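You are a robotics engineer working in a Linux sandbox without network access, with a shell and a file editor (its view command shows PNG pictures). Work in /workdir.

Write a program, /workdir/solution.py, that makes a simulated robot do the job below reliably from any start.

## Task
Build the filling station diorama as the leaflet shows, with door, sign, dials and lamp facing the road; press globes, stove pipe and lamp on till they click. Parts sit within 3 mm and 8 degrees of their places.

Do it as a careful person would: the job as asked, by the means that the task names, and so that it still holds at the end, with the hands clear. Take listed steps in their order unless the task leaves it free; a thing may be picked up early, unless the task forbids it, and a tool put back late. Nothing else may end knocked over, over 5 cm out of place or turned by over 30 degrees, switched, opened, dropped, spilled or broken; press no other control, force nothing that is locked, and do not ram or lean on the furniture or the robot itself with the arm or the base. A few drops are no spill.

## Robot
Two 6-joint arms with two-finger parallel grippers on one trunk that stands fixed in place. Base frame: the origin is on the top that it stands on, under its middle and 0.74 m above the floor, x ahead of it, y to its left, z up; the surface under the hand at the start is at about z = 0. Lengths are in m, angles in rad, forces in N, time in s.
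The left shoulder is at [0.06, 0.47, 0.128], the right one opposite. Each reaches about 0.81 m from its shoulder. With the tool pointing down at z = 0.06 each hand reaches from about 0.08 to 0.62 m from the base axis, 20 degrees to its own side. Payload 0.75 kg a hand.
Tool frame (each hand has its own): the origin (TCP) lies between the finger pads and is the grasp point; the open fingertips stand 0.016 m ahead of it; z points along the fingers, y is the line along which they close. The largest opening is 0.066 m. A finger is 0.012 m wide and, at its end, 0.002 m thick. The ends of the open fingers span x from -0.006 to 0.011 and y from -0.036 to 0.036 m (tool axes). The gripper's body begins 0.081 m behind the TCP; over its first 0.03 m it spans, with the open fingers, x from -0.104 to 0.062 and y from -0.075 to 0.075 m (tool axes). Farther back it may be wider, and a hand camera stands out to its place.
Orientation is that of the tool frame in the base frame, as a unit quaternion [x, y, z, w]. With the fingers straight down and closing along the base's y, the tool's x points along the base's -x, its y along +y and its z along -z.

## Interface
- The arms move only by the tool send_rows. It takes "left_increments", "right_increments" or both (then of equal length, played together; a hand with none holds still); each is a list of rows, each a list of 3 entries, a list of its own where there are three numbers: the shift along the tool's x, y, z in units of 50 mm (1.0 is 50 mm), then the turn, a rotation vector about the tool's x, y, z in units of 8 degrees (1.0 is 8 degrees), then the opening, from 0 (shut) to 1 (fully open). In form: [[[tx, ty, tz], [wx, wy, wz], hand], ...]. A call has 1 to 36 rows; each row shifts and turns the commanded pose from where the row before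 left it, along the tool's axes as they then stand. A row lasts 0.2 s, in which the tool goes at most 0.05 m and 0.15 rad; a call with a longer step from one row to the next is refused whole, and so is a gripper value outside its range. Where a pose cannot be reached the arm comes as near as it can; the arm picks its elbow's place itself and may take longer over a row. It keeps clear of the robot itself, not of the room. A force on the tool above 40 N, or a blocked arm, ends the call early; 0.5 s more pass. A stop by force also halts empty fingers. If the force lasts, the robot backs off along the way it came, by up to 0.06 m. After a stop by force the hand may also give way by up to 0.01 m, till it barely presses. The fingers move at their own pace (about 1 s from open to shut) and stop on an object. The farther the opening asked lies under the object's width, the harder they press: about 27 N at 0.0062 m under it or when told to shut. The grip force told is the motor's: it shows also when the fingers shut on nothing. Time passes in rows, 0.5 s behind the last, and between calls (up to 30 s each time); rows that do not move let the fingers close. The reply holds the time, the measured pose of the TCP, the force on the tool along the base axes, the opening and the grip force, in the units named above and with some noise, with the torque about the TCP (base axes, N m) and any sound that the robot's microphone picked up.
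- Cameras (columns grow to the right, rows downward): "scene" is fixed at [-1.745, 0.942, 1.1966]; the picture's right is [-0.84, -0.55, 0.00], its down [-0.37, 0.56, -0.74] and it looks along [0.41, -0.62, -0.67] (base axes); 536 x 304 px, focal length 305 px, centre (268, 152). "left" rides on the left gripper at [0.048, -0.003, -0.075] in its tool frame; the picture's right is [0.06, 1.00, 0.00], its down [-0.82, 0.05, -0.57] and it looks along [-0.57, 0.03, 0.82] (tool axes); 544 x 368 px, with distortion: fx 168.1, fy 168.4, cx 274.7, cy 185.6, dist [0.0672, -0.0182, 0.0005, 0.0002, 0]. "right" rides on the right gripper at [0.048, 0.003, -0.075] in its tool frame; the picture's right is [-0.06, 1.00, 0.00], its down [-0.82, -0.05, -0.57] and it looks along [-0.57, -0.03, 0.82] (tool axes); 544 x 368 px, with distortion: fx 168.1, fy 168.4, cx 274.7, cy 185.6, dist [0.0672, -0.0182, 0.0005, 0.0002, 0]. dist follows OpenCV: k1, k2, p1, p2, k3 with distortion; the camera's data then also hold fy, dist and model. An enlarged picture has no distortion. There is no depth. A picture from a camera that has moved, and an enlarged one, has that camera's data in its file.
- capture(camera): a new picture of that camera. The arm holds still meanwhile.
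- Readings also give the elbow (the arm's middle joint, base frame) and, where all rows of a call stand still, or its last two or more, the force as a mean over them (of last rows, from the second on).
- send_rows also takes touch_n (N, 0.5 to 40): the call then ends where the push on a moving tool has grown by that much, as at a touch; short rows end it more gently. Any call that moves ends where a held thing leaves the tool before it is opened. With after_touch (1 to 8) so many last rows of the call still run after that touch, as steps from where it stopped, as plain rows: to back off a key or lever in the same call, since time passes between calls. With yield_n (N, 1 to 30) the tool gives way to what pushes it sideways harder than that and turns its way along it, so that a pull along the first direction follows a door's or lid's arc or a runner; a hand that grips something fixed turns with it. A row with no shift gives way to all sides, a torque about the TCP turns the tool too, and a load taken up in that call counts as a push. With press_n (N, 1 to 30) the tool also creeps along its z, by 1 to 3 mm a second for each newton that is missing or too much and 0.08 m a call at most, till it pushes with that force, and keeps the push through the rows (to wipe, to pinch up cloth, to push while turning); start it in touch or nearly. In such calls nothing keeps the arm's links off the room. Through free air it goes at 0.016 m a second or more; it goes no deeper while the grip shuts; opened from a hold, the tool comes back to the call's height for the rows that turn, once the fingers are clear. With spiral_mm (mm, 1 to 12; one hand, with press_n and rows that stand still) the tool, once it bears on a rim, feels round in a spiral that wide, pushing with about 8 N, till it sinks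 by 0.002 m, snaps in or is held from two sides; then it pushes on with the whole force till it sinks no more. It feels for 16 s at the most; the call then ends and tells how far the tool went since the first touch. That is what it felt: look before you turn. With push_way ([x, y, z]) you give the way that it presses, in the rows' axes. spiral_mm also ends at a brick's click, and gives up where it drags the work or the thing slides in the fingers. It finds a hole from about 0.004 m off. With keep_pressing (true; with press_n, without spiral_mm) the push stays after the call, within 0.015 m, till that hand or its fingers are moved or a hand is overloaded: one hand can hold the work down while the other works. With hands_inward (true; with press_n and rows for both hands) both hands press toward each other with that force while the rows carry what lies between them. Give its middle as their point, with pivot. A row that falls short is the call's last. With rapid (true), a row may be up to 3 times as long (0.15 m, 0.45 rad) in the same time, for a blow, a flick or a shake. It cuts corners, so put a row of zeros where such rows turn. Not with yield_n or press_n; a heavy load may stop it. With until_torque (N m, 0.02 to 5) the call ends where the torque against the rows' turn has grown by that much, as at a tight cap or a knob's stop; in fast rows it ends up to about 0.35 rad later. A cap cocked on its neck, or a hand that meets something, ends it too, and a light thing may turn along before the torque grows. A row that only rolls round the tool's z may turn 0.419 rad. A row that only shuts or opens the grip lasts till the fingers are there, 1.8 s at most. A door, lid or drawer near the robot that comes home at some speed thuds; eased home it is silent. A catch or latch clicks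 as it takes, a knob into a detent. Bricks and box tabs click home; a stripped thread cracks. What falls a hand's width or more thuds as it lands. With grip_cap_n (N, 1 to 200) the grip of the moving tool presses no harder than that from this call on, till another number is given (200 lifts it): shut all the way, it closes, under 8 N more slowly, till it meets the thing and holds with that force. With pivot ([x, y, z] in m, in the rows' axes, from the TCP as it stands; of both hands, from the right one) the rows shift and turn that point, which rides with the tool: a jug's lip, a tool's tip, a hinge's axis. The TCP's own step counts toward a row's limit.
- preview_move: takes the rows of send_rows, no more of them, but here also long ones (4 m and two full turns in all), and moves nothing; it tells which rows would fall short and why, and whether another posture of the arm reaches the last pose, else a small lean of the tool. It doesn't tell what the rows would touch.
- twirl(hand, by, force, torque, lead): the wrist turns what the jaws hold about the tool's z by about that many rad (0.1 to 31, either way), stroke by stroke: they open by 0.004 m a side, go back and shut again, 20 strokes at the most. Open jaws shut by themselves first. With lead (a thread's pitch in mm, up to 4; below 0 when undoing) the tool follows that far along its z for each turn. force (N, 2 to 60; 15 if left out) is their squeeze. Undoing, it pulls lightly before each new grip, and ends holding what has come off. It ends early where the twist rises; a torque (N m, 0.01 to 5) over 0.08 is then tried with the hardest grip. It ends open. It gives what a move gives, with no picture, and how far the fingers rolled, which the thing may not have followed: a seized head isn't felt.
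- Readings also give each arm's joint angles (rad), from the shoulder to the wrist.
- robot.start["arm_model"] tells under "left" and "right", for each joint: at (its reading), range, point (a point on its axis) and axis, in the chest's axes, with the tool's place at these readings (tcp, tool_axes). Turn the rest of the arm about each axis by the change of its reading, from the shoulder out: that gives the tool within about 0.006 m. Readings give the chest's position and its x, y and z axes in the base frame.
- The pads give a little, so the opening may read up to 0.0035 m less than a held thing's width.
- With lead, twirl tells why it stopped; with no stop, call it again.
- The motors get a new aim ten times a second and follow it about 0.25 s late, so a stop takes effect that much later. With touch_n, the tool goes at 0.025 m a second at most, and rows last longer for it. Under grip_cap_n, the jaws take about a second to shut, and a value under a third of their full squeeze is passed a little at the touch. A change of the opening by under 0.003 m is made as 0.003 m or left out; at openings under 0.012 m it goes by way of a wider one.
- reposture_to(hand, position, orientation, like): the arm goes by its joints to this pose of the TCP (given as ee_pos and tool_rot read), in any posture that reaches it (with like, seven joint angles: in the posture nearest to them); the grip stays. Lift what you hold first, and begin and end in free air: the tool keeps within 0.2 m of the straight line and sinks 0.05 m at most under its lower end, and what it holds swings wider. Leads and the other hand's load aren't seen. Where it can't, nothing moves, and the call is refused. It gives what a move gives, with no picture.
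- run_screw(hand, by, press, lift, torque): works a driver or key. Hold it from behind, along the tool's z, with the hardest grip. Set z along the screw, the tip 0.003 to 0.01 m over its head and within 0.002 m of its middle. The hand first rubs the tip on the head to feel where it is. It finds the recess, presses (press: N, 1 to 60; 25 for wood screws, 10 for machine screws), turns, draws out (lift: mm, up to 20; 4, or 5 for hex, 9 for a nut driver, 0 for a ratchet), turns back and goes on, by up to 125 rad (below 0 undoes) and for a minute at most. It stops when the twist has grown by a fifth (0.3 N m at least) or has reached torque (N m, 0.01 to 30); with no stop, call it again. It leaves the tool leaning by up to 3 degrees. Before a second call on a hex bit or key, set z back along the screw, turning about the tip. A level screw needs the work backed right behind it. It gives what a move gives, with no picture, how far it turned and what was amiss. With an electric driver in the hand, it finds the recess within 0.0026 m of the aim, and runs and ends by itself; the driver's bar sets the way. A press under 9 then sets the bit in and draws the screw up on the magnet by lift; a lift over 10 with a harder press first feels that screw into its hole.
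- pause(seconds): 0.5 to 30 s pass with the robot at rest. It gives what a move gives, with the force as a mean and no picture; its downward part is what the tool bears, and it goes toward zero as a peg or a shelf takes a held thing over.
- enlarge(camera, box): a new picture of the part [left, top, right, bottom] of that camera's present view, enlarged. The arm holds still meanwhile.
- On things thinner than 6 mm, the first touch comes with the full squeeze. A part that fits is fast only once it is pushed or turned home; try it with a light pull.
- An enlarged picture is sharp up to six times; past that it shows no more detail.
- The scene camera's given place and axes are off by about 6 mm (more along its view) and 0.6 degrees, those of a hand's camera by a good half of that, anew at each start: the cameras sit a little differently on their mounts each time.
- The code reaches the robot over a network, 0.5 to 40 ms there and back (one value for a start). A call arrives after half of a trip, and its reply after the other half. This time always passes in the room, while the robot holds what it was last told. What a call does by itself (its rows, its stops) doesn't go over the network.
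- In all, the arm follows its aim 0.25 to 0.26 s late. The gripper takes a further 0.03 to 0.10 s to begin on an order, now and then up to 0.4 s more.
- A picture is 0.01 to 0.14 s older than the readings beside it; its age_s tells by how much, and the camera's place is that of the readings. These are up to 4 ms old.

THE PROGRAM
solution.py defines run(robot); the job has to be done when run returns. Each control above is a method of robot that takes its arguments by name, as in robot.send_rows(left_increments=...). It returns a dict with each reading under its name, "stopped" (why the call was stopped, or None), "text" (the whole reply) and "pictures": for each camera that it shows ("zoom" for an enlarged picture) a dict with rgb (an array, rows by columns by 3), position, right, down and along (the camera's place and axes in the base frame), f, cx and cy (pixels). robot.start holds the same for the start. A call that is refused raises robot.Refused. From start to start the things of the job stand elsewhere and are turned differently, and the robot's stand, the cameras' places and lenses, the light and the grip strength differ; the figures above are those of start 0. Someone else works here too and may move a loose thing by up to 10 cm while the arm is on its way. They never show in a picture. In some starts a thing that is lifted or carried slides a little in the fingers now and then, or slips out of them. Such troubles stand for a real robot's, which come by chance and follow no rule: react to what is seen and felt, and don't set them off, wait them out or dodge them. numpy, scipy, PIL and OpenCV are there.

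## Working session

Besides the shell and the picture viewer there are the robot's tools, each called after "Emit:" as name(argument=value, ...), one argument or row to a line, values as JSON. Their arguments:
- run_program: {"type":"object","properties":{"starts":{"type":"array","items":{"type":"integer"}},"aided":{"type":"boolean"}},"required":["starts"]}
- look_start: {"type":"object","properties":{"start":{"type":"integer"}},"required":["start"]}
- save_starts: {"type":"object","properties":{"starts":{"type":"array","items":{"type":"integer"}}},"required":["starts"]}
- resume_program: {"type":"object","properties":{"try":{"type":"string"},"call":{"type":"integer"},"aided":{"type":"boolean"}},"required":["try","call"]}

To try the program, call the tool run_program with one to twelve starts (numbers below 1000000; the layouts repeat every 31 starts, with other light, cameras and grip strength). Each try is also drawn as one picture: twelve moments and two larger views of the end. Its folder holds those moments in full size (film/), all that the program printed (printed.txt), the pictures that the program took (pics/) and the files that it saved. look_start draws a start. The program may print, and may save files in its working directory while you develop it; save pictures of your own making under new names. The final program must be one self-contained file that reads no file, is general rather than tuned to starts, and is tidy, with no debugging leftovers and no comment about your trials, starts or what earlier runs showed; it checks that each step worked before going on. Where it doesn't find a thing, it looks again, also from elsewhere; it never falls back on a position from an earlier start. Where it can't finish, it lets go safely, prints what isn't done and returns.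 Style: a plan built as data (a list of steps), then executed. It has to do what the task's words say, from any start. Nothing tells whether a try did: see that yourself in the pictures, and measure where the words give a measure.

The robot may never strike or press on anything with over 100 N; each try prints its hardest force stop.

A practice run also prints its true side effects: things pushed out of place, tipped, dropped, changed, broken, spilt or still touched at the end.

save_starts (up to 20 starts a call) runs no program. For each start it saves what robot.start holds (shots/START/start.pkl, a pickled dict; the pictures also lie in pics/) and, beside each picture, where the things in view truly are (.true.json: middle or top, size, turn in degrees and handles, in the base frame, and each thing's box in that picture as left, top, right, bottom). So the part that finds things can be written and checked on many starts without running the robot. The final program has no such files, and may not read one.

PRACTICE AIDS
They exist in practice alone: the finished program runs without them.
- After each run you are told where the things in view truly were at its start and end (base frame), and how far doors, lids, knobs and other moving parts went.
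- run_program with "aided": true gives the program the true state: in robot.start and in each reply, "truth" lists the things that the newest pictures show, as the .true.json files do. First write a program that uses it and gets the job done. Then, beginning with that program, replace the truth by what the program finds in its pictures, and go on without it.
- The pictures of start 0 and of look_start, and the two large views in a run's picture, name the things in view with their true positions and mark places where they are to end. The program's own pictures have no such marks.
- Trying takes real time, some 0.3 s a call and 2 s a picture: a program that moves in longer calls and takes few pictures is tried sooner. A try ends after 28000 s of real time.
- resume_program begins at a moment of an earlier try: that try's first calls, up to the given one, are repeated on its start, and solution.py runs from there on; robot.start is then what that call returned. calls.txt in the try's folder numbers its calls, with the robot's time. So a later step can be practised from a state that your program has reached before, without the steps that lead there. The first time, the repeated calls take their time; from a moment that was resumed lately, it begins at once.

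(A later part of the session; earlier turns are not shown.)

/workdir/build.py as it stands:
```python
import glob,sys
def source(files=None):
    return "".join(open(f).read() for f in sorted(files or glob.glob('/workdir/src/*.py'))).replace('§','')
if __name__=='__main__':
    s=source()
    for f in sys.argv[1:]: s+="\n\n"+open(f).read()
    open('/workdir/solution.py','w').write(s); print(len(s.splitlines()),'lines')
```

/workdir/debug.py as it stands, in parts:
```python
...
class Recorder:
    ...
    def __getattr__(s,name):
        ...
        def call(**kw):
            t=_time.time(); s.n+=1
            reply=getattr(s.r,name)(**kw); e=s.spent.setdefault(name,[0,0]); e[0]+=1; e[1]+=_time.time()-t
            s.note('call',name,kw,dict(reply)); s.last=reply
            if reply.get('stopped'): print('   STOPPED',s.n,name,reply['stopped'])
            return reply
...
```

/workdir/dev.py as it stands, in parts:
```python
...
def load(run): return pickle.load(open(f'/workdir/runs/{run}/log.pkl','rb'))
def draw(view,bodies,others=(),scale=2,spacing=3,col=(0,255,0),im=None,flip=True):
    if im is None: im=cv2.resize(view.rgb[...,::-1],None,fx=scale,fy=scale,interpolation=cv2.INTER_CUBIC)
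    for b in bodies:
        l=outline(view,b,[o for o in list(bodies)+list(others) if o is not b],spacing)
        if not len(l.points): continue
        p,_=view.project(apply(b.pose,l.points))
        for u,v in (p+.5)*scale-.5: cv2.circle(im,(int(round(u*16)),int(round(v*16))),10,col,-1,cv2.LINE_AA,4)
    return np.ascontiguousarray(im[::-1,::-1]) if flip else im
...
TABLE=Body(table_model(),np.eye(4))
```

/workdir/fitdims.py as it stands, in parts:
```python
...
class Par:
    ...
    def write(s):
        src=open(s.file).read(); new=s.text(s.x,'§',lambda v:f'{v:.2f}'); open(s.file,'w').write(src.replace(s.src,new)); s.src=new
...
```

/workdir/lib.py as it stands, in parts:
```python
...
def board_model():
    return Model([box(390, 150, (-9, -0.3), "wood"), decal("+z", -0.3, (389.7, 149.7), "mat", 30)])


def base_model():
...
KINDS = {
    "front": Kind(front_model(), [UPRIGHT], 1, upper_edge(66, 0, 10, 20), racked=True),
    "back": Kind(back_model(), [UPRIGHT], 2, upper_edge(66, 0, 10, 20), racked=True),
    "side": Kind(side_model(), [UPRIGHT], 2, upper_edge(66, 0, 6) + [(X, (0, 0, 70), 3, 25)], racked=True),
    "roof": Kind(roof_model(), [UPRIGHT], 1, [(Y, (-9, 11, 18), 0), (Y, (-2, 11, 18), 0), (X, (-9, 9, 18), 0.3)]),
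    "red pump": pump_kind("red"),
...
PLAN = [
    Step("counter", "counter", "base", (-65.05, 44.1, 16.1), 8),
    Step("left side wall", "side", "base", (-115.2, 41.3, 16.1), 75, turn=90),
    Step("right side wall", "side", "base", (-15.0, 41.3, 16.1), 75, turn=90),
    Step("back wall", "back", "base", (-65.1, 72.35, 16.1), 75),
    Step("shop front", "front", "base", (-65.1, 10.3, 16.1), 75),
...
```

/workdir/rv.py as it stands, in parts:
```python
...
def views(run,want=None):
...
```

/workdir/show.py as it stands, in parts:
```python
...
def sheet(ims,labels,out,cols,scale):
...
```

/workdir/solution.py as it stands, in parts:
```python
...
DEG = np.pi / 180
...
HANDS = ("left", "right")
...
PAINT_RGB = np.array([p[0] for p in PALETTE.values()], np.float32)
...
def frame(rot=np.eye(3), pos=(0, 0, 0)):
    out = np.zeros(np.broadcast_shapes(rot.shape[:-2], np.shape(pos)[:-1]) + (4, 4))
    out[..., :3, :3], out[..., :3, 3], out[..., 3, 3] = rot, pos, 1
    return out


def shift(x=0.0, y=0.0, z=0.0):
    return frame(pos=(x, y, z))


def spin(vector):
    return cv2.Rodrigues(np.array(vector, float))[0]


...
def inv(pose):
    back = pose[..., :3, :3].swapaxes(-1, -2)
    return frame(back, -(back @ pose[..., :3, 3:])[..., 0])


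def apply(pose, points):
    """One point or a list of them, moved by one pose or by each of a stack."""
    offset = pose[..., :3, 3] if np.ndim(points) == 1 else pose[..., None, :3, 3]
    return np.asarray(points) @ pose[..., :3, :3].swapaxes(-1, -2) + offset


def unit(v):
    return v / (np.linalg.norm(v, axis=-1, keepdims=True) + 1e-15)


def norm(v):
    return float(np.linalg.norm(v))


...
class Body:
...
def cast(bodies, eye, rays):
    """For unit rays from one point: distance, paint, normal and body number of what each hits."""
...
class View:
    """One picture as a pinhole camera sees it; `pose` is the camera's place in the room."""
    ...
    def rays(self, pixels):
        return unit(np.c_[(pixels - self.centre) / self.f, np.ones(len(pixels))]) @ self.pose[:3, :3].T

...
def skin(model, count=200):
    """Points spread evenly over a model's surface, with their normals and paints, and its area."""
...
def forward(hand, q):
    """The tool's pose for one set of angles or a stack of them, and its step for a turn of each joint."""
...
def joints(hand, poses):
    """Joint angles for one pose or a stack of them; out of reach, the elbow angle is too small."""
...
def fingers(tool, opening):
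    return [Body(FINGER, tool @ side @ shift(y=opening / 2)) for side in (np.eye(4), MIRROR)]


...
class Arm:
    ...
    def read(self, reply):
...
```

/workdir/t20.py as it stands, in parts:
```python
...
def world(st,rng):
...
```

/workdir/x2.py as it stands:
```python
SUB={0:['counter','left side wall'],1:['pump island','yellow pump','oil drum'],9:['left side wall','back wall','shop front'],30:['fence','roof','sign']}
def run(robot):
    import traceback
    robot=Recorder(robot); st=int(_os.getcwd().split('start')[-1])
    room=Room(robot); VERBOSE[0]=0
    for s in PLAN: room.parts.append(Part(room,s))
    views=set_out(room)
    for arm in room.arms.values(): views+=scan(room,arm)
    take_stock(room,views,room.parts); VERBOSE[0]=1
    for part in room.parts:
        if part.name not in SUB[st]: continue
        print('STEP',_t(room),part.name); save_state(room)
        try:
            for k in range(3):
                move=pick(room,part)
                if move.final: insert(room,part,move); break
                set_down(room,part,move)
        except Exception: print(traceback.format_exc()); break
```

Emit:
run_program(
  starts=[0,1,9,30],
)

```text
start 0: the program crashed; ended at 34 s after 29 calls; force stops 0; side effects: none; picture: runs/012_start0/film.png
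truly, at the start (base frame, m): shop counter middle [0.271, 0.322, 0.024], turned -171.0 degrees; brick back wall middle [0.477, 0.261, 0.047], turned -90.0 degrees; brick side wall middle [0.405, 0.286, 0.047], turned -90.0 degrees; brick side wall middle [0.333, 0.286, 0.047], turned -90.0 degrees; shop front middle [0.345, 0.166, 0.047], turned 0.0 degrees; flat roof middle [0.475, -0.284, 0.02], turned 96.0 degrees; garage sign middle [0.477, 0.151, 0.024], turned -90.0 degrees; pump island middle [0.36, -0.304, 0.019], turned 86.0 degrees; red petrol pump middle [0.162, -0.326, 0.009], turned 96.0 degrees; yellow petrol pump middle [0.249, -0.313, 0.04], turned 29.0 degrees; oil drum middle [0.267, -0.358, 0.025], turned -119.0 degrees; picket fence middle [0.247, 0.146, 0.029], turned -90.0 degrees; stove pipe middle [0.325, -0.413, 0.017], turned 108.0 degrees; pump globe middle [0.336, 0.199, 0.018], turned 69.0 degrees; pump globe middle [0.26, -0.005, 0.018], turned -153.0 degrees; street lamp middle [0.22, -0.412, 0.013], turned -174.0 degrees
truly, at the end (base frame, m): shop counter middle [0.271, 0.322, 0.024], turned -171.0 degrees; brick back wall middle [0.477, 0.261, 0.047], turned -90.0 degrees; brick side wall middle [0.405, 0.286, 0.047], turned -90.0 degrees; brick side wall middle [0.333, 0.286, 0.047], turned -90.0 degrees; shop front middle [0.345, 0.166, 0.047], turned 0.0 degrees; flat roof middle [0.475, -0.284, 0.02], turned 96.0 degrees; garage sign middle [0.477, 0.151, 0.024], turned -90.0 degrees; pump island middle [0.36, -0.304, 0.019], turned 86.0 degrees; red petrol pump middle [0.162, -0.326, 0.009], turned 96.0 degrees; yellow petrol pump middle [0.249, -0.313, 0.04], turned 29.0 degrees; oil drum middle [0.267, -0.358, 0.025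], turned -119.0 degrees; picket fence middle [0.247, 0.146, 0.029], turned -90.0 degrees; stove pipe middle [0.325, -0.413, 0.017], turned 108.0 degrees; pump globe middle [0.336, 0.199, 0.018], turned 69.0 degrees; pump globe middle [0.26, -0.005, 0.018], turned -153.0 degrees; street lamp middle [0.22, -0.412, 0.013], turned -174.0 degrees
Traceback (most recent call last):
  File "solution.py", line 2095, in run
    print('STEP',_t(room),part.name); save_state(room)
                 ~~^^^^^^
  File "solution.py", line 2035, in _t
    def _t(room): return '%d t%.0f'%(room.robot.n,room.robot.last['time'])
                                                  ~~~~~~~~~~~~~~~^^^^^^^^
KeyError: 'time'

start 1: the program crashed; ended at 33 s after 29 calls; force stops 0; side effects: none; picture: runs/012_start1/film.png
truly, at the start (base frame, m): shop counter middle [0.2, 0.306, 0.021], turned -158.0 degrees; brick back wall middle [0.477, 0.311, 0.047], turned -90.0 degrees; brick side wall middle [0.405, 0.336, 0.047], turned -90.0 degrees; brick side wall middle [0.333, 0.336, 0.047], turned -90.0 degrees; shop front middle [0.345, 0.216, 0.047], turned 0.0 degrees; flat roof middle [0.458, -0.288, 0.02], turned 75.0 degrees; garage sign middle [0.477, 0.201, 0.024], turned -90.0 degrees; pump island middle [0.328, -0.232, 0.019], turned -83.0 degrees; red petrol pump middle [0.181, -0.257, 0.009], turned 121.0 degrees; yellow petrol pump middle [0.261, -0.178, 0.04], turned 101.0 degrees; oil drum middle [0.276, -0.438, 0.011], turned -176.0 degrees; picket fence middle [0.247, 0.196, 0.029], turned -90.0 degrees; stove pipe middle [0.254, -0.338, 0.017], turned -9.0 degrees; pump globe middle [0.193, 0.257, 0.009], turned 61.0 degrees; street lamp middle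 [0.391, -0.403, 0.014], turned -89.0 degrees; diorama base middle [0.375, -0.009, 0.059], turned -90.0 degrees
truly, at the end (base frame, m): shop counter middle [0.2, 0.306, 0.021], turned -158.0 degrees; brick back wall middle [0.477, 0.311, 0.047], turned -90.0 degrees; brick side wall middle [0.405, 0.336, 0.047], turned -90.0 degrees; brick side wall middle [0.333, 0.336, 0.047], turned -90.0 degrees; shop front middle [0.345, 0.216, 0.047], turned 0.0 degrees; flat roof middle [0.458, -0.288, 0.02], turned 75.0 degrees; garage sign middle [0.477, 0.201, 0.024], turned -90.0 degrees; pump island middle [0.328, -0.232, 0.019], turned -83.0 degrees; red petrol pump middle [0.181, -0.257, 0.009], turned 121.0 degrees; yellow petrol pump middle [0.261, -0.178, 0.04], turned 101.0 degrees; oil drum middle [0.276, -0.438, 0.011], turned -176.0 degrees; picket fence middle [0.247, 0.196, 0.029], turned -90.0 degrees; stove pipe middle [0.254, -0.338, 0.017], turned -9.0 degrees; pump globe middle [0.193, 0.257, 0.009], turned 61.0 degrees; pump globe middle [0.188, -0.2, 0.009], turned 23.0 degrees; street lamp middle [0.391, -0.403, 0.014], turned -89.0 degrees
Traceback (most recent call last):
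  File "solution.py", line 2095, in run
    print('STEP',_t(room),part.name); save_state(room)
                 ~~^^^^^^
  File "solution.py", line 2035, in _t
    def _t(room): return '%d t%.0f'%(room.robot.n,room.robot.last['time'])
                                                  ~~~~~~~~~~~~~~~^^^^^^^^
KeyError: 'time'

start 9: the program crashed; ended at 33 s after 29 calls; force stops 0; side effects: none; picture: runs/012_start9/film.png
truly, at the start (base frame, m): shop counter middle [0.177, 0.346, 0.024], turned -4.0 degrees; brick back wall middle [0.427, 0.311, 0.047], turned -90.0 degrees; brick side wall middle [0.355, 0.336, 0.047], turned -90.0 degrees; brick side wall middle [0.283, 0.336, 0.047], turned -90.0 degrees; shop front middle [0.295, 0.216, 0.047], turned 0.0 degrees; flat roof middle [0.407, -0.259, 0.02], turned -88.0 degrees; garage sign middle [0.427, 0.201, 0.024], turned -90.0 degrees; pump island middle [0.31, -0.254, 0.019], turned 86.0 degrees; red petrol pump middle [0.188, -0.25, 0.04], turned 80.0 degrees; yellow petrol pump middle [0.201, -0.163, 0.04], turned 74.0 degrees; oil drum middle [0.256, -0.389, 0.025], turned 89.0 degrees; picket fence middle [0.197, 0.196, 0.029], turned -90.0 degrees; stove pipe middle [0.44, -0.386, 0.017], turned -134.0 degrees; pump globe middle [0.231, 0.187, 0.018], turned -29.0 degrees; pump globe middle [0.181, -0.111, 0.018], turned 134.0 degrees; street lamp middle [0.37, -0.403, 0.013], turned -31.0 degrees
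truly, at the end (base frame, m): shop counter middle [0.177, 0.346, 0.024], turned -4.0 degrees; brick back wall middle [0.427, 0.311, 0.047], turned -90.0 degrees; brick side wall middle [0.355, 0.336, 0.047], turned -90.0 degrees; brick side wall middle [0.283, 0.336, 0.047], turned -90.0 degrees; shop front middle [0.295, 0.216, 0.047], turned 0.0 degrees; flat roof middle [0.407, -0.259, 0.02], turned -88.0 degrees; garage sign middle [0.427, 0.201, 0.024], turned -90.0 degrees; pump island middle [0.31, -0.254, 0.019], turned 86.0 degrees; red petrol pump middle [0.188, -0.25, 0.04], turned 80.0 degrees; yellow petrol pump middle [0.201, -0.163, 0.04], turned 74.0 degrees; oil drum middle [0.256, -0.389, 0.025], turned 89.0 degrees; picket fence middle [0.197, 0.196, 0.029], turned -90.0 degrees; stove pipe middle [0.44, -0.386, 0.017], turned -134.0 degrees; pump globe middle [0.231, 0.187, 0.018], turned -29.0 degrees; pump globe middle [0.181, -0.111, 0.018], turned 134.0 degrees; street lamp middle [0.37, -0.403, 0.013], turned -31.0 degrees
Traceback (most recent call last):
  File "solution.py", line 2095, in run
    print('STEP',_t(room),part.name); save_state(room)
                 ~~^^^^^^
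  File "solution.py", line 2035, in _t
    def _t(room): return '%d t%.0f'%(room.robot.n,room.robot.last['time'])
                                                  ~~~~~~~~~~~~~~~^^^^^^^^
KeyError: 'time'

start 30: the program crashed; ended at 33 s after 29 calls; force stops 0; side effects: none; picture: runs/012_start30/film.png
truly, at the start (base frame, m): shop counter middle [0.209, 0.345, 0.021], turned 138.0 degrees; brick back wall middle [0.427, 0.261, 0.047], turned -90.0 degrees; brick side wall middle [0.355, 0.286, 0.047], turned -90.0 degrees; brick side wall middle [0.283, 0.286, 0.047], turned -90.0 degrees; shop front middle [0.295, 0.166, 0.047], turned 0.0 degrees; flat roof middle [0.407, -0.309, 0.02], turned -88.0 degrees; garage sign middle [0.427, 0.151, 0.024], turned -90.0 degrees; pump island middle [0.31, -0.304, 0.019], turned 86.0 degrees; oil drum middle [0.274, -0.441, 0.025], turned 67.0 degrees; picket fence middle [0.197, 0.146, 0.029], turned -90.0 degrees; stove pipe middle [0.24, -0.357, 0.017], turned 93.0 degrees; street lamp middle [0.466, -0.442, 0.013], turned 20.0 degrees; diorama base middle [0.325, -0.059, 0.059], turned -90.0 degrees; blue project board middle [0.315, -0.059, 0.01], turned -90.0 degrees; diorama leaflet middle [0.601, -0.035, 0.133], turned -90.0 degrees
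truly, at the end (base frame, m): shop counter middle [0.209, 0.345, 0.021], turned 138.0 degrees; brick back wall middle [0.427, 0.261, 0.047], turned -90.0 degrees; brick side wall middle [0.355, 0.286, 0.047], turned -90.0 degrees; brick side wall middle [0.283, 0.286, 0.047], turned -90.0 degrees; shop front middle [0.295, 0.166, 0.047], turned 0.0 degrees; flat roof middle [0.407, -0.309, 0.02], turned -88.0 degrees; garage sign middle [0.427, 0.151, 0.024], turned -90.0 degrees; pump island middle [0.31, -0.304, 0.019], turned 86.0 degrees; red petrol pump middle [0.188, -0.121, 0.04], turned -115.0 degrees; yellow petrol pump middle [0.172, -0.224, 0.04], turned -15.0 degrees; oil drum middle [0.274, -0.441, 0.025], turned 67.0 degrees; picket fence middle [0.197, 0.146, 0.029], turned -90.0 degrees; stove pipe middle [0.24, -0.357, 0.017], turned 93.0 degrees; pump globe middle [0.117, 0.138, 0.009], turned -66.0 degrees; pump globe middle [0.18, -0.309, 0.018], turned -156.0 degrees; street lamp middle [0.466, -0.442, 0.013], turned 20.0 degrees
Traceback (most recent call last):
  File "solution.py", line 2095, in run
    print('STEP',_t(room),part.name); save_state(room)
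                 ~~^^^^^^
  File "solution.py", line 2035, in _t
    def _t(room): return '%d t%.0f'%(room.robot.n,room.robot.last['time'])
                                                  ~~~~~~~~~~~~~~~^^^^^^^^
KeyError: 'time'
```

```bash
cd /workdir; python - <<'E'
s=open('debug.py').read()
s=s.replace("s.last=reply\n","s.last={**s.last,**reply}\n")
open('debug.py','w').write(s)
E
cat > fake.py <<'E'
"fake.py START: smoke test of solution.py on a kinematic stand-in (no contacts)"
import runpy,shutil
from t20 import *
class Fake:
    class Refused(Exception): pass
    def __init__(s,st):
        w=world(st,np.random.default_rng(st)); s.w=w; s.t=0
        s.fixed=[Body(t.model,t.pose) for t in [w.table,w.board,w.base]+[p.rack for p in w.parts if p.rack]]
        s.parts=[Body(p.model,p.pose) for p in w.parts if p.found]
        S=pickle.load(open(f'/workdir/shots/{st}/start.pkl','rb')); s.lens=S['pictures']
        s.T={h:tp(S,h) for h in HANDS}; s.g={h:.066 for h in HANDS}; s.held={}
        s.cam={h:inv(s.T[h])@View(s.lens[h]).pose for h in HANDS}; s.off={h:np.random.default_rng(1).normal(size=6)*.01 for h in HANDS}
        s.start=dict(s.state(),pictures={h:s.render(h,[0,0,544,368]) for h in HANDS})
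    def true(s,h): return forward(h,joints(h,s.T[h])+s.off[h])[0]
    def state(s):
        o=dict(stopped=None,text='click' if np.random.rand()<.4 else '',time=s.t,pictures={})
        for h in HANDS: o.update({h+'_ee_pos':s.T[h][:3,3].tolist(),h+'_tool_rot':Rotation.from_matrix(s.T[h][:3,:3]).as_quat().tolist(),h+'_finger_gap':s.g[h],h+'_wrist_force':[0,0,0],h+'_torque':[0,0,0],h+'_grasp_force':0})
        return o
    def render(s,h,b):
        L=s.lens[h]; k=544/(b[2]-b[0]); C=s.T[h]@s.cam[h]
        p=dict(rgb=np.zeros((368,544,3),np.uint8),f=L['f']*k,cx=(L['cx']-b[0])*k,cy=(L['cy']-b[1])*k,position=C[:3,3],right=C[:3,0],down=C[:3,1],along=C[:3,2])
        v=View(p); v.pose=s.true(h)@s.cam[h]; px=np.stack(np.meshgrid(np.arange(.5,544,2),np.arange(.5,368,2)),-1).reshape(-1,2)
        d,pa,n,_=cast(s.fixed+s.parts+fingers(s.true(h),s.g[h]),v.eye,v.rays(px))
        im=PAINT_RGB[pa]*(.7+.3*np.clip(n@unit(np.array([.3,.2,1])),-.5,1))[:,None]
        p['rgb']=cv2.resize(im.reshape(184,272,3).astype(np.uint8),(544,368),interpolation=cv2.INTER_CUBIC); return p
    def capture(s,camera): return dict(stopped=None,text='',pictures={camera:s.render(camera,[0,0,544,368])})
    def enlarge(s,camera,box): return dict(stopped=None,text='',pictures={'zoom':s.render(camera,box)})
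    def pause(s,seconds): return s.state()
    def send_rows(s,left_increments=None,right_increments=None,**k):
        for h,rows in zip(HANDS,(left_increments,right_increments)):
            for t,w,g in rows or []:
                if norm(t)>1.0001 or norm(w)*8*DEG>.15: raise s.Refused(f'long step {norm(t)} {norm(w)}')
                s.T[h]=s.T[h]@frame(spin(np.array(w)*8*DEG),np.array(t)*.05); s.t+=.2; g*=.066; T=s.true(h)
                if h in s.held:
                    b,l,wd=s.held[h]; b.pose=T@l
                    if g>wd: del s.held[h]
                    else: g=wd
                elif g<s.g[h]:
                    for b in s.parts:
                        P=apply(inv(T)@b.pose,skin(b.model,900)[0]); P=P[(abs(P[:,0]-.004)<.006)&(abs(P[:,2]-.008)<.008)&(abs(P[:,1])<s.g[h]/2)]
                        if len(P)>2 and np.ptp(P[:,1])>g:
                            g=np.ptp(P[:,1]); s.held[h]=(b,shift(y=-(P[:,1].max()+P[:,1].min())/2)@inv(T)@b.pose,g); break
                s.g[h]=g
        s.t+=.5; return s.state()
if __name__=='__main__':
    st=int(sys.argv[1]); F=Fake(st); d=f'/workdir/runs/999_start{st}'; shutil.rmtree(d,ignore_errors=True); os.makedirs(d); os.chdir(d)
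    runpy.run_path('/workdir/solution.py')['run'](F)
E
python build.py debug.py x2.py; time python fake.py 0; grep -v "^    " runs/999_start0/dbg.txt | tail -32
```

```text
2101 lines
  seek 29 yellow pump [ 250. -309.   39.] up1.0 e0.84 c0.43 | [484. 155.  17.] up0.0 e0.13 c-0.00 | [ 363. -325.   17.] up0.0 e0.03 c0.15
  seek 29 oil drum [ 268. -355.   25.] up1.0 e0.77 c0.69 | [ 268. -355.   25.] up1.0 e0.78 c0.65 | [ 268. -355.   25.] up1.0 e0.76 c0.66
  seek 29 counter [275. 325.  24.] up1.0 e0.85 c0.67 | [254. 133.  31.] up0.0 e0.08 c-0.11 | [253. 132.  31.] up0.0 e0.08 c-0.11
  seek 29 pump island [ 362. -301.   18.] up1.0 e0.74 c0.92 | [107. 388.  10.] up1.0 e0.00 c0.50 | [ 151. -391.   10.] up1.0 e0.02 c0.01
  seek 29 lamp [ 221. -408.   14.] up-0.1 e0.83 c0.66 | [ 221. -408.   14.] up-0.1 e0.83 c0.66 | [ 118. -401.    9.] up-0.1 e0.00 c-0.07
  seek 29 fence [115. 405.  20.] up1.0 e0.00 c1.02 | [ 128. -416.   20.] up1.0 e0.00 c0.72 | [ 129. -410.   20.] up1.0 e0.00 c0.68
  seek 29 sign [480. 153.  24.] up1.0 e0.68 c0.40 | [ 124. -426.   15.] up1.0 e0.00 c0.91 | [ 123. -412.   15.] up1.0 e0.00 c0.78
  seek 29 stove pipe [ 326. -410.   17.] up0.0 e0.83 c0.63 | [ 326. -410.   17.] up0.0 e0.83 c0.63 | [ 178. -317.   19.] up1.0 e0.20 c-0.07
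  seek 29 red pump's globe [340. 201.  18.] up0.2 e0.90 c0.69 | [263.  -2.  19.] up0.2 e0.71 c0.56 | [ 153. -325.   13.] up-1.0 e0.44 c0.05
  seek 29 yellow pump's globe [263.  -2.  19.] up0.2 e0.71 c0.56 | [ 153. -325.   13.] up-1.0 e0.44 c0.05 | [ 172. -319.   13.] up-1.0 e0.37 c0.11
STEP 29 t29 counter
  plan 29 t29 counter left 4.4 tilt  6 az -174 cam lo > tilt  6 az  -90 cam lo final [ 0.  0. 21.] w18 d6
  seek 31 counter [275. 325.  24.] up1.0 e0.82 c0.48
  grip 43 t43 0.0 -> 18.2 F 0 moved [0. 0. 0. 0. 0. 0.]
  watch 48 t50 None offset [ 1.  -3.6 23.1 -1.   0.7 -0.4] sd [0.26 0.23 0.33 0.29 0.5  0.34]
  watch 51 t51 None offset [-1.4  3.5 21.6  0.6 -0.5 -0.2] sd [0.23 0.22 0.27 0.24 0.42 0.3 ]
  line_up 51 t51 None offset [-1.4  3.5 21.6  0.6 -0.5 -0.2] sd 
  peck 56 t57 True offset [ 0.5 -4.4 -9.2 -0.9  0.7  0. ] sd 
  slide_home 57 t58 None offset [ 2.  -6.2 -1.8  0.2 -0.2 -0.2] sd 
  bear 58 t59 [0. 0. 0.] read [0 0 0] moved [-1.4 -0.3 -4.2  0.2  0.3  0. ] {}
  grip 59 t60 29.2 -> 29.2 F 0 moved [0. 0. 0. 0. 0. 0.]
STEP 61 t62 left side wall
  plan 61 t62 left side wall left 4.3 tilt  6 az   91 cam lo > tilt  6 az   -0 cam lo final [ 0.  0. 66.] w5 d6
  seek 64 left side wall [409. 288.  47.] up1.0 e0.62 c0.08
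  grip 76 t81 0.0 -> 5.3 F 0 moved [0. 0. 0. 0. 0. 0.]
  watch 81 t87 None offset [-0.7  0.6 91.3  0.8  0.6  0.1] sd [0.43 0.24 0.65 0.19 0.44 0.22]
  watch 84 t88 None offset [ 1.6  0.5 87.6 -1.1 -0.1  0.4] sd [0.31 0.21 0.31 0.16 0.3  0.19]
  line_up 84 t88 None offset [ 1.6  0.5 87.6 -1.1 -0.1  0.4] sd 
  peck 89 t94 True offset [-1.4 -0.3 58.5  1.   0.5  0. ] sd 
  slide_home 90 t97 None offset [-1.4  0.6 -6.5  0.1  0.2  0.3] sd 
  bear 91 t98 [0. 0. 0.] read [0 0 0] moved [-0.4 -0.  -4.   0.3  0.2  0. ] {}
  grip 92 t99 14.0 -> 14.0 F 0 moved [0. 0. 0. 0. 0. 0.]
real	0m31.006s
user	0m43.684s
sys	0m0.943s
```

Emit:
run_program(
  starts=[0,1,9,30],
)

```text
start 0: the program ran to its end; ended at 98 s after 60 calls; force stops 0; side effects: none; picture: runs/013_start0/film.png
truly, at the start (base frame, m): shop counter middle [0.271, 0.322, 0.024], turned -171.0 degrees; brick back wall middle [0.477, 0.261, 0.047], turned -90.0 degrees; brick side wall middle [0.405, 0.286, 0.047], turned -90.0 degrees; brick side wall middle [0.333, 0.286, 0.047], turned -90.0 degrees; shop front middle [0.345, 0.166, 0.047], turned 0.0 degrees; flat roof middle [0.475, -0.284, 0.02], turned 96.0 degrees; garage sign middle [0.477, 0.151, 0.024], turned -90.0 degrees; pump island middle [0.36, -0.304, 0.019], turned 86.0 degrees; red petrol pump middle [0.162, -0.326, 0.009], turned 96.0 degrees; yellow petrol pump middle [0.249, -0.313, 0.04], turned 29.0 degrees; oil drum middle [0.267, -0.358, 0.025], turned -119.0 degrees; picket fence middle [0.247, 0.146, 0.029], turned -90.0 degrees; stove pipe middle [0.325, -0.413, 0.017], turned 108.0 degrees; pump globe middle [0.336, 0.199, 0.018], turned 69.0 degrees; pump globe middle [0.26, -0.005, 0.018], turned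 -153.0 degrees; street lamp middle [0.22, -0.412, 0.013], turned -174.0 degrees
truly, at the end (base frame, m): shop counter middle [0.419, 0.006, 0.04], turned -90.0 degrees; brick back wall middle [0.477, 0.261, 0.047], turned -90.0 degrees; brick side wall middle [0.405, 0.286, 0.047], turned -90.0 degrees; brick side wall middle [0.333, 0.286, 0.047], turned -90.0 degrees; shop front middle [0.345, 0.166, 0.047], turned 0.0 degrees; flat roof middle [0.475, -0.284, 0.02], turned 96.0 degrees; pump island middle [0.36, -0.304, 0.019], turned 86.0 degrees; red petrol pump middle [0.162, -0.326, 0.009], turned 96.0 degrees; yellow petrol pump middle [0.249, -0.313, 0.04], turned 29.0 degrees; oil drum middle [0.267, -0.358, 0.025], turned -119.0 degrees; picket fence middle [0.247, 0.146, 0.029], turned -90.0 degrees; stove pipe middle [0.325, -0.413, 0.017], turned 108.0 degrees; pump globe middle [0.26, -0.005, 0.018], turned -153.0 degrees; street lamp middle [0.22, -0.412, 0.013], turned -174.0 degrees; diorama base middle [0.375, -0.059, 0.059], turned -90.0 degrees; blue project board middle [0.365, -0.059, 0.01], turned -90.0 degrees

start 1: the program ran to its end; ended at 128 s after 105 calls; force stops 0; side effects: fs drum is still touched; picture: runs/013_start1/film.png
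truly, at the start (base frame, m): shop counter middle [0.2, 0.306, 0.021], turned -158.0 degrees; brick back wall middle [0.477, 0.311, 0.047], turned -90.0 degrees; brick side wall middle [0.405, 0.336, 0.047], turned -90.0 degrees; brick side wall middle [0.333, 0.336, 0.047], turned -90.0 degrees; shop front middle [0.345, 0.216, 0.047], turned 0.0 degrees; flat roof middle [0.458, -0.288, 0.02], turned 75.0 degrees; garage sign middle [0.477, 0.201, 0.024], turned -90.0 degrees; pump island middle [0.328, -0.232, 0.019], turned -83.0 degrees; red petrol pump middle [0.181, -0.257, 0.009], turned 121.0 degrees; yellow petrol pump middle [0.261, -0.178, 0.04], turned 101.0 degrees; oil drum middle [0.276, -0.438, 0.011], turned -176.0 degrees; picket fence middle [0.247, 0.196, 0.029], turned -90.0 degrees; stove pipe middle [0.254, -0.338, 0.017], turned -9.0 degrees; pump globe middle [0.193, 0.257, 0.009], turned 61.0 degrees; street lamp middle [0.391, -0.403, 0.014], turned -89.0 degrees; diorama base middle [0.375, -0.009, 0.059], turned -90.0 degrees
truly, at the end (base frame, m): shop counter middle [0.2, 0.306, 0.021], turned -158.0 degrees; brick back wall middle [0.477, 0.311, 0.047], turned -90.0 degrees; brick side wall middle [0.405, 0.336, 0.047], turned -90.0 degrees; brick side wall middle [0.333, 0.336, 0.047], turned -90.0 degrees; shop front middle [0.345, 0.216, 0.047], turned 0.0 degrees; flat roof middle [0.458, -0.288, 0.02], turned 75.0 degrees; garage sign middle [0.477, 0.201, 0.024], turned -90.0 degrees; pump island middle [0.328, -0.232, 0.019], turned -83.0 degrees; red petrol pump middle [0.181, -0.257, 0.009], turned 121.0 degrees; yellow petrol pump middle [0.261, -0.178, 0.04], turned 101.0 degrees; oil drum middle [0.423, -0.04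, 0.049], turned -141.0 degrees; picket fence middle [0.247, 0.196, 0.029], turned -90.0 degrees; pump globe middle [0.193, 0.257, 0.009], turned 61.0 degrees; street lamp middle [0.391, -0.403, 0.014], turned -89.0 degrees; diorama base middle [0.375, -0.009, 0.059], turned -90.0 degrees; blue project board middle [0.365, -0.009, 0.01], turned -90.0 degrees

start 9: the program ran to its end; ended at 63 s after 32 calls; force stops 0; side effects: none; picture: runs/013_start9/film.png
truly, at the start (base frame, m): shop counter middle [0.177, 0.346, 0.024], turned -4.0 degrees; brick back wall middle [0.427, 0.311, 0.047], turned -90.0 degrees; brick side wall middle [0.355, 0.336, 0.047], turned -90.0 degrees; brick side wall middle [0.283, 0.336, 0.047], turned -90.0 degrees; shop front middle [0.295, 0.216, 0.047], turned 0.0 degrees; flat roof middle [0.407, -0.259, 0.02], turned -88.0 degrees; garage sign middle [0.427, 0.201, 0.024], turned -90.0 degrees; pump island middle [0.31, -0.254, 0.019], turned 86.0 degrees; red petrol pump middle [0.188, -0.25, 0.04], turned 80.0 degrees; yellow petrol pump middle [0.201, -0.163, 0.04], turned 74.0 degrees; oil drum middle [0.256, -0.389, 0.025], turned 89.0 degrees; picket fence middle [0.197, 0.196, 0.029], turned -90.0 degrees; stove pipe middle [0.44, -0.386, 0.017], turned -134.0 degrees; pump globe middle [0.231, 0.187, 0.018], turned -29.0 degrees; pump globe middle [0.181, -0.111, 0.018], turned 134.0 degrees; street lamp middle [0.37, -0.403, 0.013], turned -31.0 degrees
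truly, at the end (base frame, m): shop counter middle [0.177, 0.346, 0.024], turned -4.0 degrees; brick back wall middle [0.427, 0.311, 0.047], turned -90.0 degrees; brick side wall middle [0.355, 0.336, 0.047], turned -90.0 degrees; brick side wall middle [0.283, 0.336, 0.047], turned -90.0 degrees; shop front middle [0.295, 0.216, 0.047], turned 0.0 degrees; flat roof middle [0.407, -0.259, 0.02], turned -88.0 degrees; garage sign middle [0.427, 0.201, 0.024], turned -90.0 degrees; pump island middle [0.31, -0.254, 0.019], turned 86.0 degrees; red petrol pump middle [0.188, -0.25, 0.04], turned 80.0 degrees; yellow petrol pump middle [0.201, -0.163, 0.04], turned 74.0 degrees; oil drum middle [0.256, -0.389, 0.025], turned 89.0 degrees; picket fence middle [0.197, 0.196, 0.029], turned -90.0 degrees; stove pipe middle [0.44, -0.386, 0.017], turned -134.0 degrees; pump globe middle [0.231, 0.187, 0.018], turned -29.0 degrees; pump globe middle [0.181, -0.111, 0.018], turned 134.0 degrees; street lamp middle [0.37, -0.403, 0.013], turned -31.0 degrees

start 30: the program ran to its end; ended at 187 s after 134 calls; force stops 0; side effects: none; picture: runs/013_start30/film.png
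truly, at the start (base frame, m): shop counter middle [0.209, 0.345, 0.021], turned 138.0 degrees; brick back wall middle [0.427, 0.261, 0.047], turned -90.0 degrees; brick side wall middle [0.355, 0.286, 0.047], turned -90.0 degrees; brick side wall middle [0.283, 0.286, 0.047], turned -90.0 degrees; shop front middle [0.295, 0.166, 0.047], turned 0.0 degrees; flat roof middle [0.407, -0.309, 0.02], turned -88.0 degrees; garage sign middle [0.427, 0.151, 0.024], turned -90.0 degrees; pump island middle [0.31, -0.304, 0.019], turned 86.0 degrees; oil drum middle [0.274, -0.441, 0.025], turned 67.0 degrees; picket fence middle [0.197, 0.146, 0.029], turned -90.0 degrees; stove pipe middle [0.24, -0.357, 0.017], turned 93.0 degrees; street lamp middle [0.466, -0.442, 0.013], turned 20.0 degrees; diorama base middle [0.325, -0.059, 0.059], turned -90.0 degrees; blue project board middle [0.315, -0.059, 0.01], turned -90.0 degrees; diorama leaflet middle [0.601, -0.035, 0.133], turned -90.0 degrees
truly, at the end (base frame, m): brick back wall middle [0.427, 0.261, 0.047], turned -90.0 degrees; brick side wall middle [0.355, 0.286, 0.047], turned -90.0 degrees; brick side wall middle [0.283, 0.286, 0.047], turned -90.0 degrees; shop front middle [0.295, 0.166, 0.047], turned 0.0 degrees; flat roof middle [0.367, 0.005, 0.112], turned -90.0 degrees; garage sign middle [0.336, 0.005, 0.125], turned 90.0 degrees; pump island middle [0.31, -0.304, 0.019], turned 86.0 degrees; red petrol pump middle [0.188, -0.121, 0.04], turned -115.0 degrees; picket fence middle [0.401, -0.139, 0.045], turned -90.0 degrees; pump globe middle [0.117, 0.138, 0.009], turned -66.0 degrees; diorama base middle [0.325, -0.059, 0.059], turned -90.0 degrees; blue project board middle [0.315, -0.059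, 0.01], turned -90.0 degrees; diorama leaflet middle [0.601, -0.035, 0.133], turned -90.0 degrees
```

```bash
cd /workdir; sed -n '/^STEP/,$p' runs/013_start0/dbg.txt | cut -c1-150 | grep -v "^  File\|^    [a-z^~]*[ (~^]*$" | head -90
```

```text
STEP 29 t33 counter
  plan 29 t33 counter left 4.4 tilt  6 az -175 cam lo > tilt  6 az  -92 cam lo final [ 0.  0. 21.] w18 d6
    obs 31 l f439 base sup 0.00 n 0 step [0. 0. 0. 0. 0. 0.]
    obs 31 l f439 board sup 0.52 n 50 step [-1.3  0.7 -0.4 -0.1  0.2  0.2]
  seek 31 counter [277. 324.  23.] up1.0 e0.59 c0.43
    obs 31 l f439 counter sup 0.60 n 69 step [-0.5 -0.1 -1.  -0.  -0.5 -0. ]
    mv 32 t61 4 off [ 0.7 -0.6  0.1  0.3  0.1 -0.1] F [1.1 0.7 5.3]
    obs 33 l f450 counter sup 0.50 n 83 step [ 0.1  0.1  0.5 -0.3  0.7  0. ]
    mv 34 t62 1 off [-0.4  0.2 -2.  -0.  -0.  -0.1] F [ 0.9 -1.8  4.3]
    mv 35 t63 1 off [-1.4  1.4 -0.5  0.2  0.5  0.5] F [ 0.5 -0.6 -6.6]
    mv 36 t64 1 off [ 0.5 -0.5  0.9 -0.1 -0.1 -0.3] F [ 0.9 -0.9 -4.4]
    mv 37 t65 4 off [ 0.7 -1.6 -0.2  0.1 -0.   0.2] F [ 0.7 -1.6  4.4]
    mv 38 t66 1 off [ 0.2 -0.2  0.2 -0.2 -0.   0.1] F [ 7.2 -6.  -4.3]
  grip 39 t67 0.0 -> 17.0 F 26.7 moved [-0.3 -0.2 -0.4 -0.1  0.1  0. ]
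    mv 40 t69 6 off [-1.7  0.9 -1.1 -0.2  0.3 -0.3] F [ 0.2 -0.7 -6.7]
    obs 41 l f444 counter sup 0.59 n 75 step [-0.2 -0.2 -0.2  0.1  0.1  0.1]
    obs 43 l f179 base sup 0.52 n 478 step [ 3.8  1.1 -0.9  0.3 -0.1  0.1]
    obs 43 l f179 board sup 0.89 n 27 step [ 0.2 -0.  -0.   0.  -0.1 -0. ]
    obs 44 l f387 base sup 0.56 n 144 step [-0.1  0.2  0.3  0.  -0.   0. ]
    obs 44 l f387 board sup 0.96 n 22 step [ 0.3 -0.   0.1  0.  -0.  -0. ]
    obs 44 l f387 counter sup 0.23 n 69 step [ 0.   0.1 -0.1 -0.   0.2 -0. ]
  watch 44 t75 None offset [-1.  -1.7 22.4 -0.8  1.4 -0.1] sd [0.31 0.25 0.36 0.36 0.6  0.35]
    mv 45 t76 2 off [-0.1  0.5 -0.3 -0.1 -0.3 -0.1] F [ 17.9 -22.3  -0.1]
    obs 46 r f1009 base sup 0.57 n 603 step [0.7 0.6 0.4 0.  0.1 0. ]
    obs 46 r f1009 board sup 0.91 n 22 step [ 0.1 -0.1 -0.   0.   0.   0. ]
    obs 46 r f1009 counter sup 0.24 n 42 step [-0.4  0.   0.5  0.   0.   0. ]
    obs 47 l f386 base sup 0.54 n 138 step [ 0.3  0.2  0.1 -0.  -0.1 -0. ]
    obs 47 l f386 board sup 0.95 n 20 step [ 0.1 -0.   0.1  0.  -0.  -0. ]
    obs 47 l f386 counter sup 0.27 n 68 step [-0.  -0.  -0.1  0.   0.1 -0.1]
  watch 47 t76 None offset [-0.4 -0.2 13.9  0.2 -0.1 -0.1] sd [0.26 0.25 0.29 0.29 0.48 0.31]
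  line_up 47 t76 None offset [-0.4 -0.2 13.9  0.2 -0.1 -0.1] sd 
    mv 48 t77 1 off [ 1.   0.3  6.9 -0.6 -0.   0.2] F [-13.5  16.2  -3.3]
    mv 49 t78 1 off [ 0.3 -0.3  1.3 -0.1 -0.   0.1] F [-0.6  0.4  2.8]
    mv 50 t78 1 off [ 0.4 -0.6 -0.1 -0.1 -0.   0.1] F [ 2.5 -1.8  3. ]
    mv 51 t79 1 off [-0.3  0.8 -2.9  0.3 -0.1 -0.2] F [ 13.7 -18.2   0.3]
    mv 52 t80 3 off [-0.1 -0.1  1.3 -0.3  0.1  0.2] F [ 4.2 -5.1  3.4]
  peck 52 t80 True offset [ 0.2 -0.1  4.8 -0.1 -0.3  0.2] sd 
    mv 53 t81 2 off [ 0.2  0.4  2.2 -0.2  0.   0. ] F [  9.5 -11.7  10.6]
  slide_home 53 t81 None offset [-0.2  0.1 -0.8 -0.  -0.2  0.2] sd 
  bear 54 t82 [0. 0. 0.] read [ 2.8 -3.6 -0.8] moved [-0.1 -0.1  0.1 -0.1  0.1 -0. ] {}
  grip 55 t84 29.2 -> 28.8 F 0.1 moved [ 0.1  0.   0.1 -0.   0.  -0.1]
    mv 56 t86 5 off [-0.1  1.4 -3.6  0.6  0.5 -0. ] F [ 1.8 -3.4 -5.9]
    obs 57 l f396 base sup 0.54 n 379 step [ 0.2  0.2 -0.1  0.   0.1 -0. ]
    obs 57 l f396 board sup 0.90 n 19 step [ 0.  0.  0. -0. -0.  0.]
    obs 57 l f396 counter sup 0.44 n 72 step [-0.1 -0.1 -0.5 -0.   0.2  0.1]
STEP 57 t86 left side wall
  plan 57 t86 left side wall left 4.3 tilt  6 az   89 cam lo > tilt  6 az   -1 cam lo final [ 0.  0. 66.] w5 d6
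    obs 60 l f435 base sup 0.00 n 0 step [0. 0. 0. 0. 0. 0.]
    obs 60 l f435 board sup 0.82 n 40 step [ 0.3  1.4  0.3  0.1 -0.1  0.2]
  seek 60 left side wall [412. 300.  47.] up1.0 e0.13 c0.03
Traceback (most recent call last):
<run_path>.Setback: the left side wall is not where it was
```

```bash
cd /workdir; for s in 1 9 30; do echo == $s; sed -n '/^STEP/,$p' runs/013_start$s/dbg.txt | grep -v "^    \|^  File" | cut -c1-150; done
```

```text
== 1
STEP 29 t33 oil drum
  plan 29 t33 oil drum right 8.7 tilt 42 az  -86 cam lo > tilt 48 az   76 cam up final [ 0.  0. 24.] w23 d9
  seek 32 oil drum [ 274. -425.   14.] up0.0 e0.50 c0.53
  grip 38 t69 0.0 -> 21.8 F 33.2 moved [ 0.1 -0.4  1.1  0.2 -0.4 -0.2]
  watch 43 t77 None offset [-0.8 -1.4 28.2  0.  -2.3  0.1] sd [0.27 0.25 0.37 0.41 0.5  0.93]
  watch 46 t79 None offset [-0.1 -0.8  9.7 -0.3 -0.7 -0.1] sd [0.26 0.25 0.32 0.4  0.5  1.3 ]
  line_up 46 t79 None offset [-0.1 -0.8  9.7 -0.3 -0.7 -0.1] sd 
  peck 48 t81 False offset [-1.  -0.1  8.9 -0.   0.6 -0.2] sd 
  peck 53 t86 False offset [-1.6  0.7  9.4  0.3  0.7 -0.3] sd 
  peck 58 t90 False offset [-1.4  1.9  9.3  0.5  0.7 -0.3] sd 
  peck 63 t95 False offset [-1.7  1.2  9.5  0.6  0.2  0.2] sd 
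  watch 65 t95 None offset [-1.3  1.2  9.2  0.5 -0.2  0.2] sd [0.25 0.25 0.31 0.42 0.5  1.77]
  peck 70 t100 False offset [-2.2  0.9  8.9  0.1  0.6 -0.8] sd 
  peck 75 t104 False offset [-1.2  0.6  8.8 -0.   0.2 -0.3] sd 
  peck 80 t108 False offset [-1.3  1.2  8.9  0.2  0.4 -0.3] sd 
  peck 85 t113 False offset [-0.7  0.4  9.   0.2  0.6  0.1] sd 
  watch 87 t113 None offset [-0.7  0.1  9.   0.   0.2  0.1] sd [0.24 0.24 0.3  0.45 0.51 2.3 ]
  peck 89 t115 False offset [ 0.3  2.6  9.1  0.5  0.4 -1. ] sd 
  peck 93 t119 False offset [-2.4  2.2  8.9  0.6  0.5 -0. ] sd 
  peck 98 t123 False offset [-2.1 -0.   9.2  0.1  0.5 -0.2] sd 
  peck 103 t128 False offset [-0.5  2.3  9.2  0.6  0.5 -0.1] sd 
  watch 105 t128 None offset [-0.5  2.1  9.   0.4  0.3 -0.3] sd [0.24 0.24 0.3  0.48 0.5  2.8 ]
Traceback (most recent call last):
<run_path>.Setback: the oil drum does not go in

== 9
STEP 29 t32 left side wall
  plan 29 t32 left side wall left 3.8 tilt  6 az   88 cam lo > tilt  6 az  177 cam lo final [ 0.  0. 66.] w5 d6
  seek 32 left side wall [373. 353.  47.] up1.0 e0.23 c0.06
Traceback (most recent call last):
<run_path>.Setback: the left side wall is not where it was

== 30
STEP 29 t32 roof
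  plan 29 t32 roof right 5.0 tilt  6 az   89 cam up > tilt  6 az   88 cam up final [-2. 11. 18.] w26 d9
  seek 32 roof [ 403. -301.   21.] up1.0 e0.70 c0.90
  grip 38 t68 0.0 -> 25.0 F 33.0 moved [ 0.1  0.5 -0.1 -0.1  0.1  0.1]
  watch 43 t74 None offset [-0.   6.1 25.5  0.2 -1.6 -0.3] sd [0.79 0.6  0.61 0.22 0.38 0.19]
  watch 46 t75 None offset [-3.2  0.6  7.6  0.3 -0.4 -0.2] sd [0.42 0.49 0.36 0.12 0.18 0.14]
  line_up 46 t75 None offset [-3.2  0.6  7.6  0.3 -0.4 -0.2] sd 
  peck 48 t78 False offset [ 0.9 -0.1  5.2  0.1  0.2 -0.1] sd 
  peck 53 t82 True offset [ 0.4 -0.   2.5  0.1  0.   0.1] sd 
  slide_home 54 t82 None offset [ 0.9 -0.4  0.3  0.4  0.3  0. ] sd 
  bear 55 t84 [0. 0. 0.] read [11.9 17.7  4.8] moved [-0.4 -0.4  0.2  0.1 -0.1 -0. ] {}
  grip 56 t85 35.1 -> 34.7 F 0.0 moved [-0.3  1.2  0.6 -0.2  0.2  0.2]
STEP 58 t86 sign
  plan 58 t86 sign left 5.0 tilt  0 az  106 cam up > tilt  0 az   45 cam lo final [ 0.  0. 21.] w5 d9
  seek 62 sign [439. 156.  24.] up1.0 e0.63 c0.27
  grip 73 t110 0.0 -> 3.9 F 32.9 moved [ 0.4 -0.5  1.7 -0.1  0.1  0. ]
  watch 79 t122 None offset [ 2.8 -1.  33.8  0.4  0.   0. ] sd [0.26 0.44 0.68 0.85 0.46 0.22]
  watch 82 t124 None offset [-1.5  1.7  9.5 -0.1  0.5  0.2] sd [0.17 0.3  0.39 0.63 0.36 0.18]
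  line_up 82 t124 None offset [-1.5  1.7  9.5 -0.1  0.5  0.2] sd 
  peck 87 t128 True offset [-0.1  0.8  0.8  0.1 -0.  -0.1] sd 
  slide_home 88 t129 None offset [ 0.4  1.1  0.6  0.4 -0.4 -0.1] sd 
  bear 89 t130 [0. 0. 0.] read [  7.7 -13.9   6.5] moved [ 0.1 -0.   0.   0.   0.  -0.2] {}
  grip 90 t132 14.0 -> 13.7 F 0.0 moved [-0.8  0.5 -0.1 -0.2 -0.2 -0.2]
STEP 92 t133 fence
  plan 92 t133 fence right 6.1 tilt 23 az   89 cam lo > tilt 24 az   88 cam lo final [ 0.  0. 30.] w5 d6
  seek 97 fence [209. 158.  29.] up1.0 e0.54 c0.27
  plan 97 t153 fence right 5.5 tilt 18 az   90 cam lo > tilt 18 az   88 cam lo final [ 0.  0. 30.] w5 d6
  seek 99 fence [210. 163.  30.] up1.0 e0.55 c0.26
  grip 111 t164 0.0 -> 4.3 F 33.1 moved [-0.2 -0.8 -0.6 -0.1 -0.   0.2]
  watch 116 t172 None offset [ 0.4  2.1 37.5 -0.4  0.8 -0. ] sd [0.26 0.47 0.47 0.45 0.37 0.18]
  watch 119 t174 None offset [-1.8 -2.  15.4 -0.1 -0.1 -0. ] sd [0.22 0.46 0.42 0.39 0.29 0.15]
  line_up 119 t174 None offset [-1.8 -2.  15.4 -0.1 -0.1 -0. ] sd 
  peck 124 t178 False offset [-2.4  1.   8.7  0.5  0.6  0.3] sd 
  peck 129 t182 True offset [ 0.4  0.7  6.4  0.1  0.4 -0.2] sd 
  slide_home 130 t183 None offset [ 0.3  1.   0.3  0.2  0.2 -0.1] sd 
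  bear 131 t184 [0. 0. 0.] read [6.2 6.2 1.2] moved [-0.   0.   0.1 -0.  -0.   0. ] {}
  grip 132 t186 14.0 -> 14.0 F 0.1 moved [ 0.3 -0.4 -0.2 -0.1 -0.1  0.1]
```

```bash
cd /workdir; cat > rv2.py <<'E'
"rv2.py cols scale draw(0/1) run:calls run:calls ...   -> v/a.png"
from rv import *
ims=[];lab=[]
def model_of(name):
    if name=='board': return board_model()
    if name=='base': return base_model()
    return next((KINDS[s.kind].model for s in PLAN if s.name==name),None)
for a in sys.argv[4:]:
    run,calls=a.split(':'); run=run.replace('_','_start') if 'start' not in run else run
    for v in views(run,set(eval('['+calls+']'))).values():
        B=[Body(model_of(k),p) for k,p in v.things.items() if model_of(k)] if sys.argv[3]=='1' else []
        ims.append(draw(v,B,[TABLE],float(sys.argv[2]),6)); lab.append(f'{run[-8:]} {v.n} {v.side}')
sheet(ims,lab,'v/a.png',int(sys.argv[1]),1)
E
python rv2.py 3 1 1 013_0:60 013_9:32 013_30:62,92 013_1:32,46
```

```text
(no output)
```

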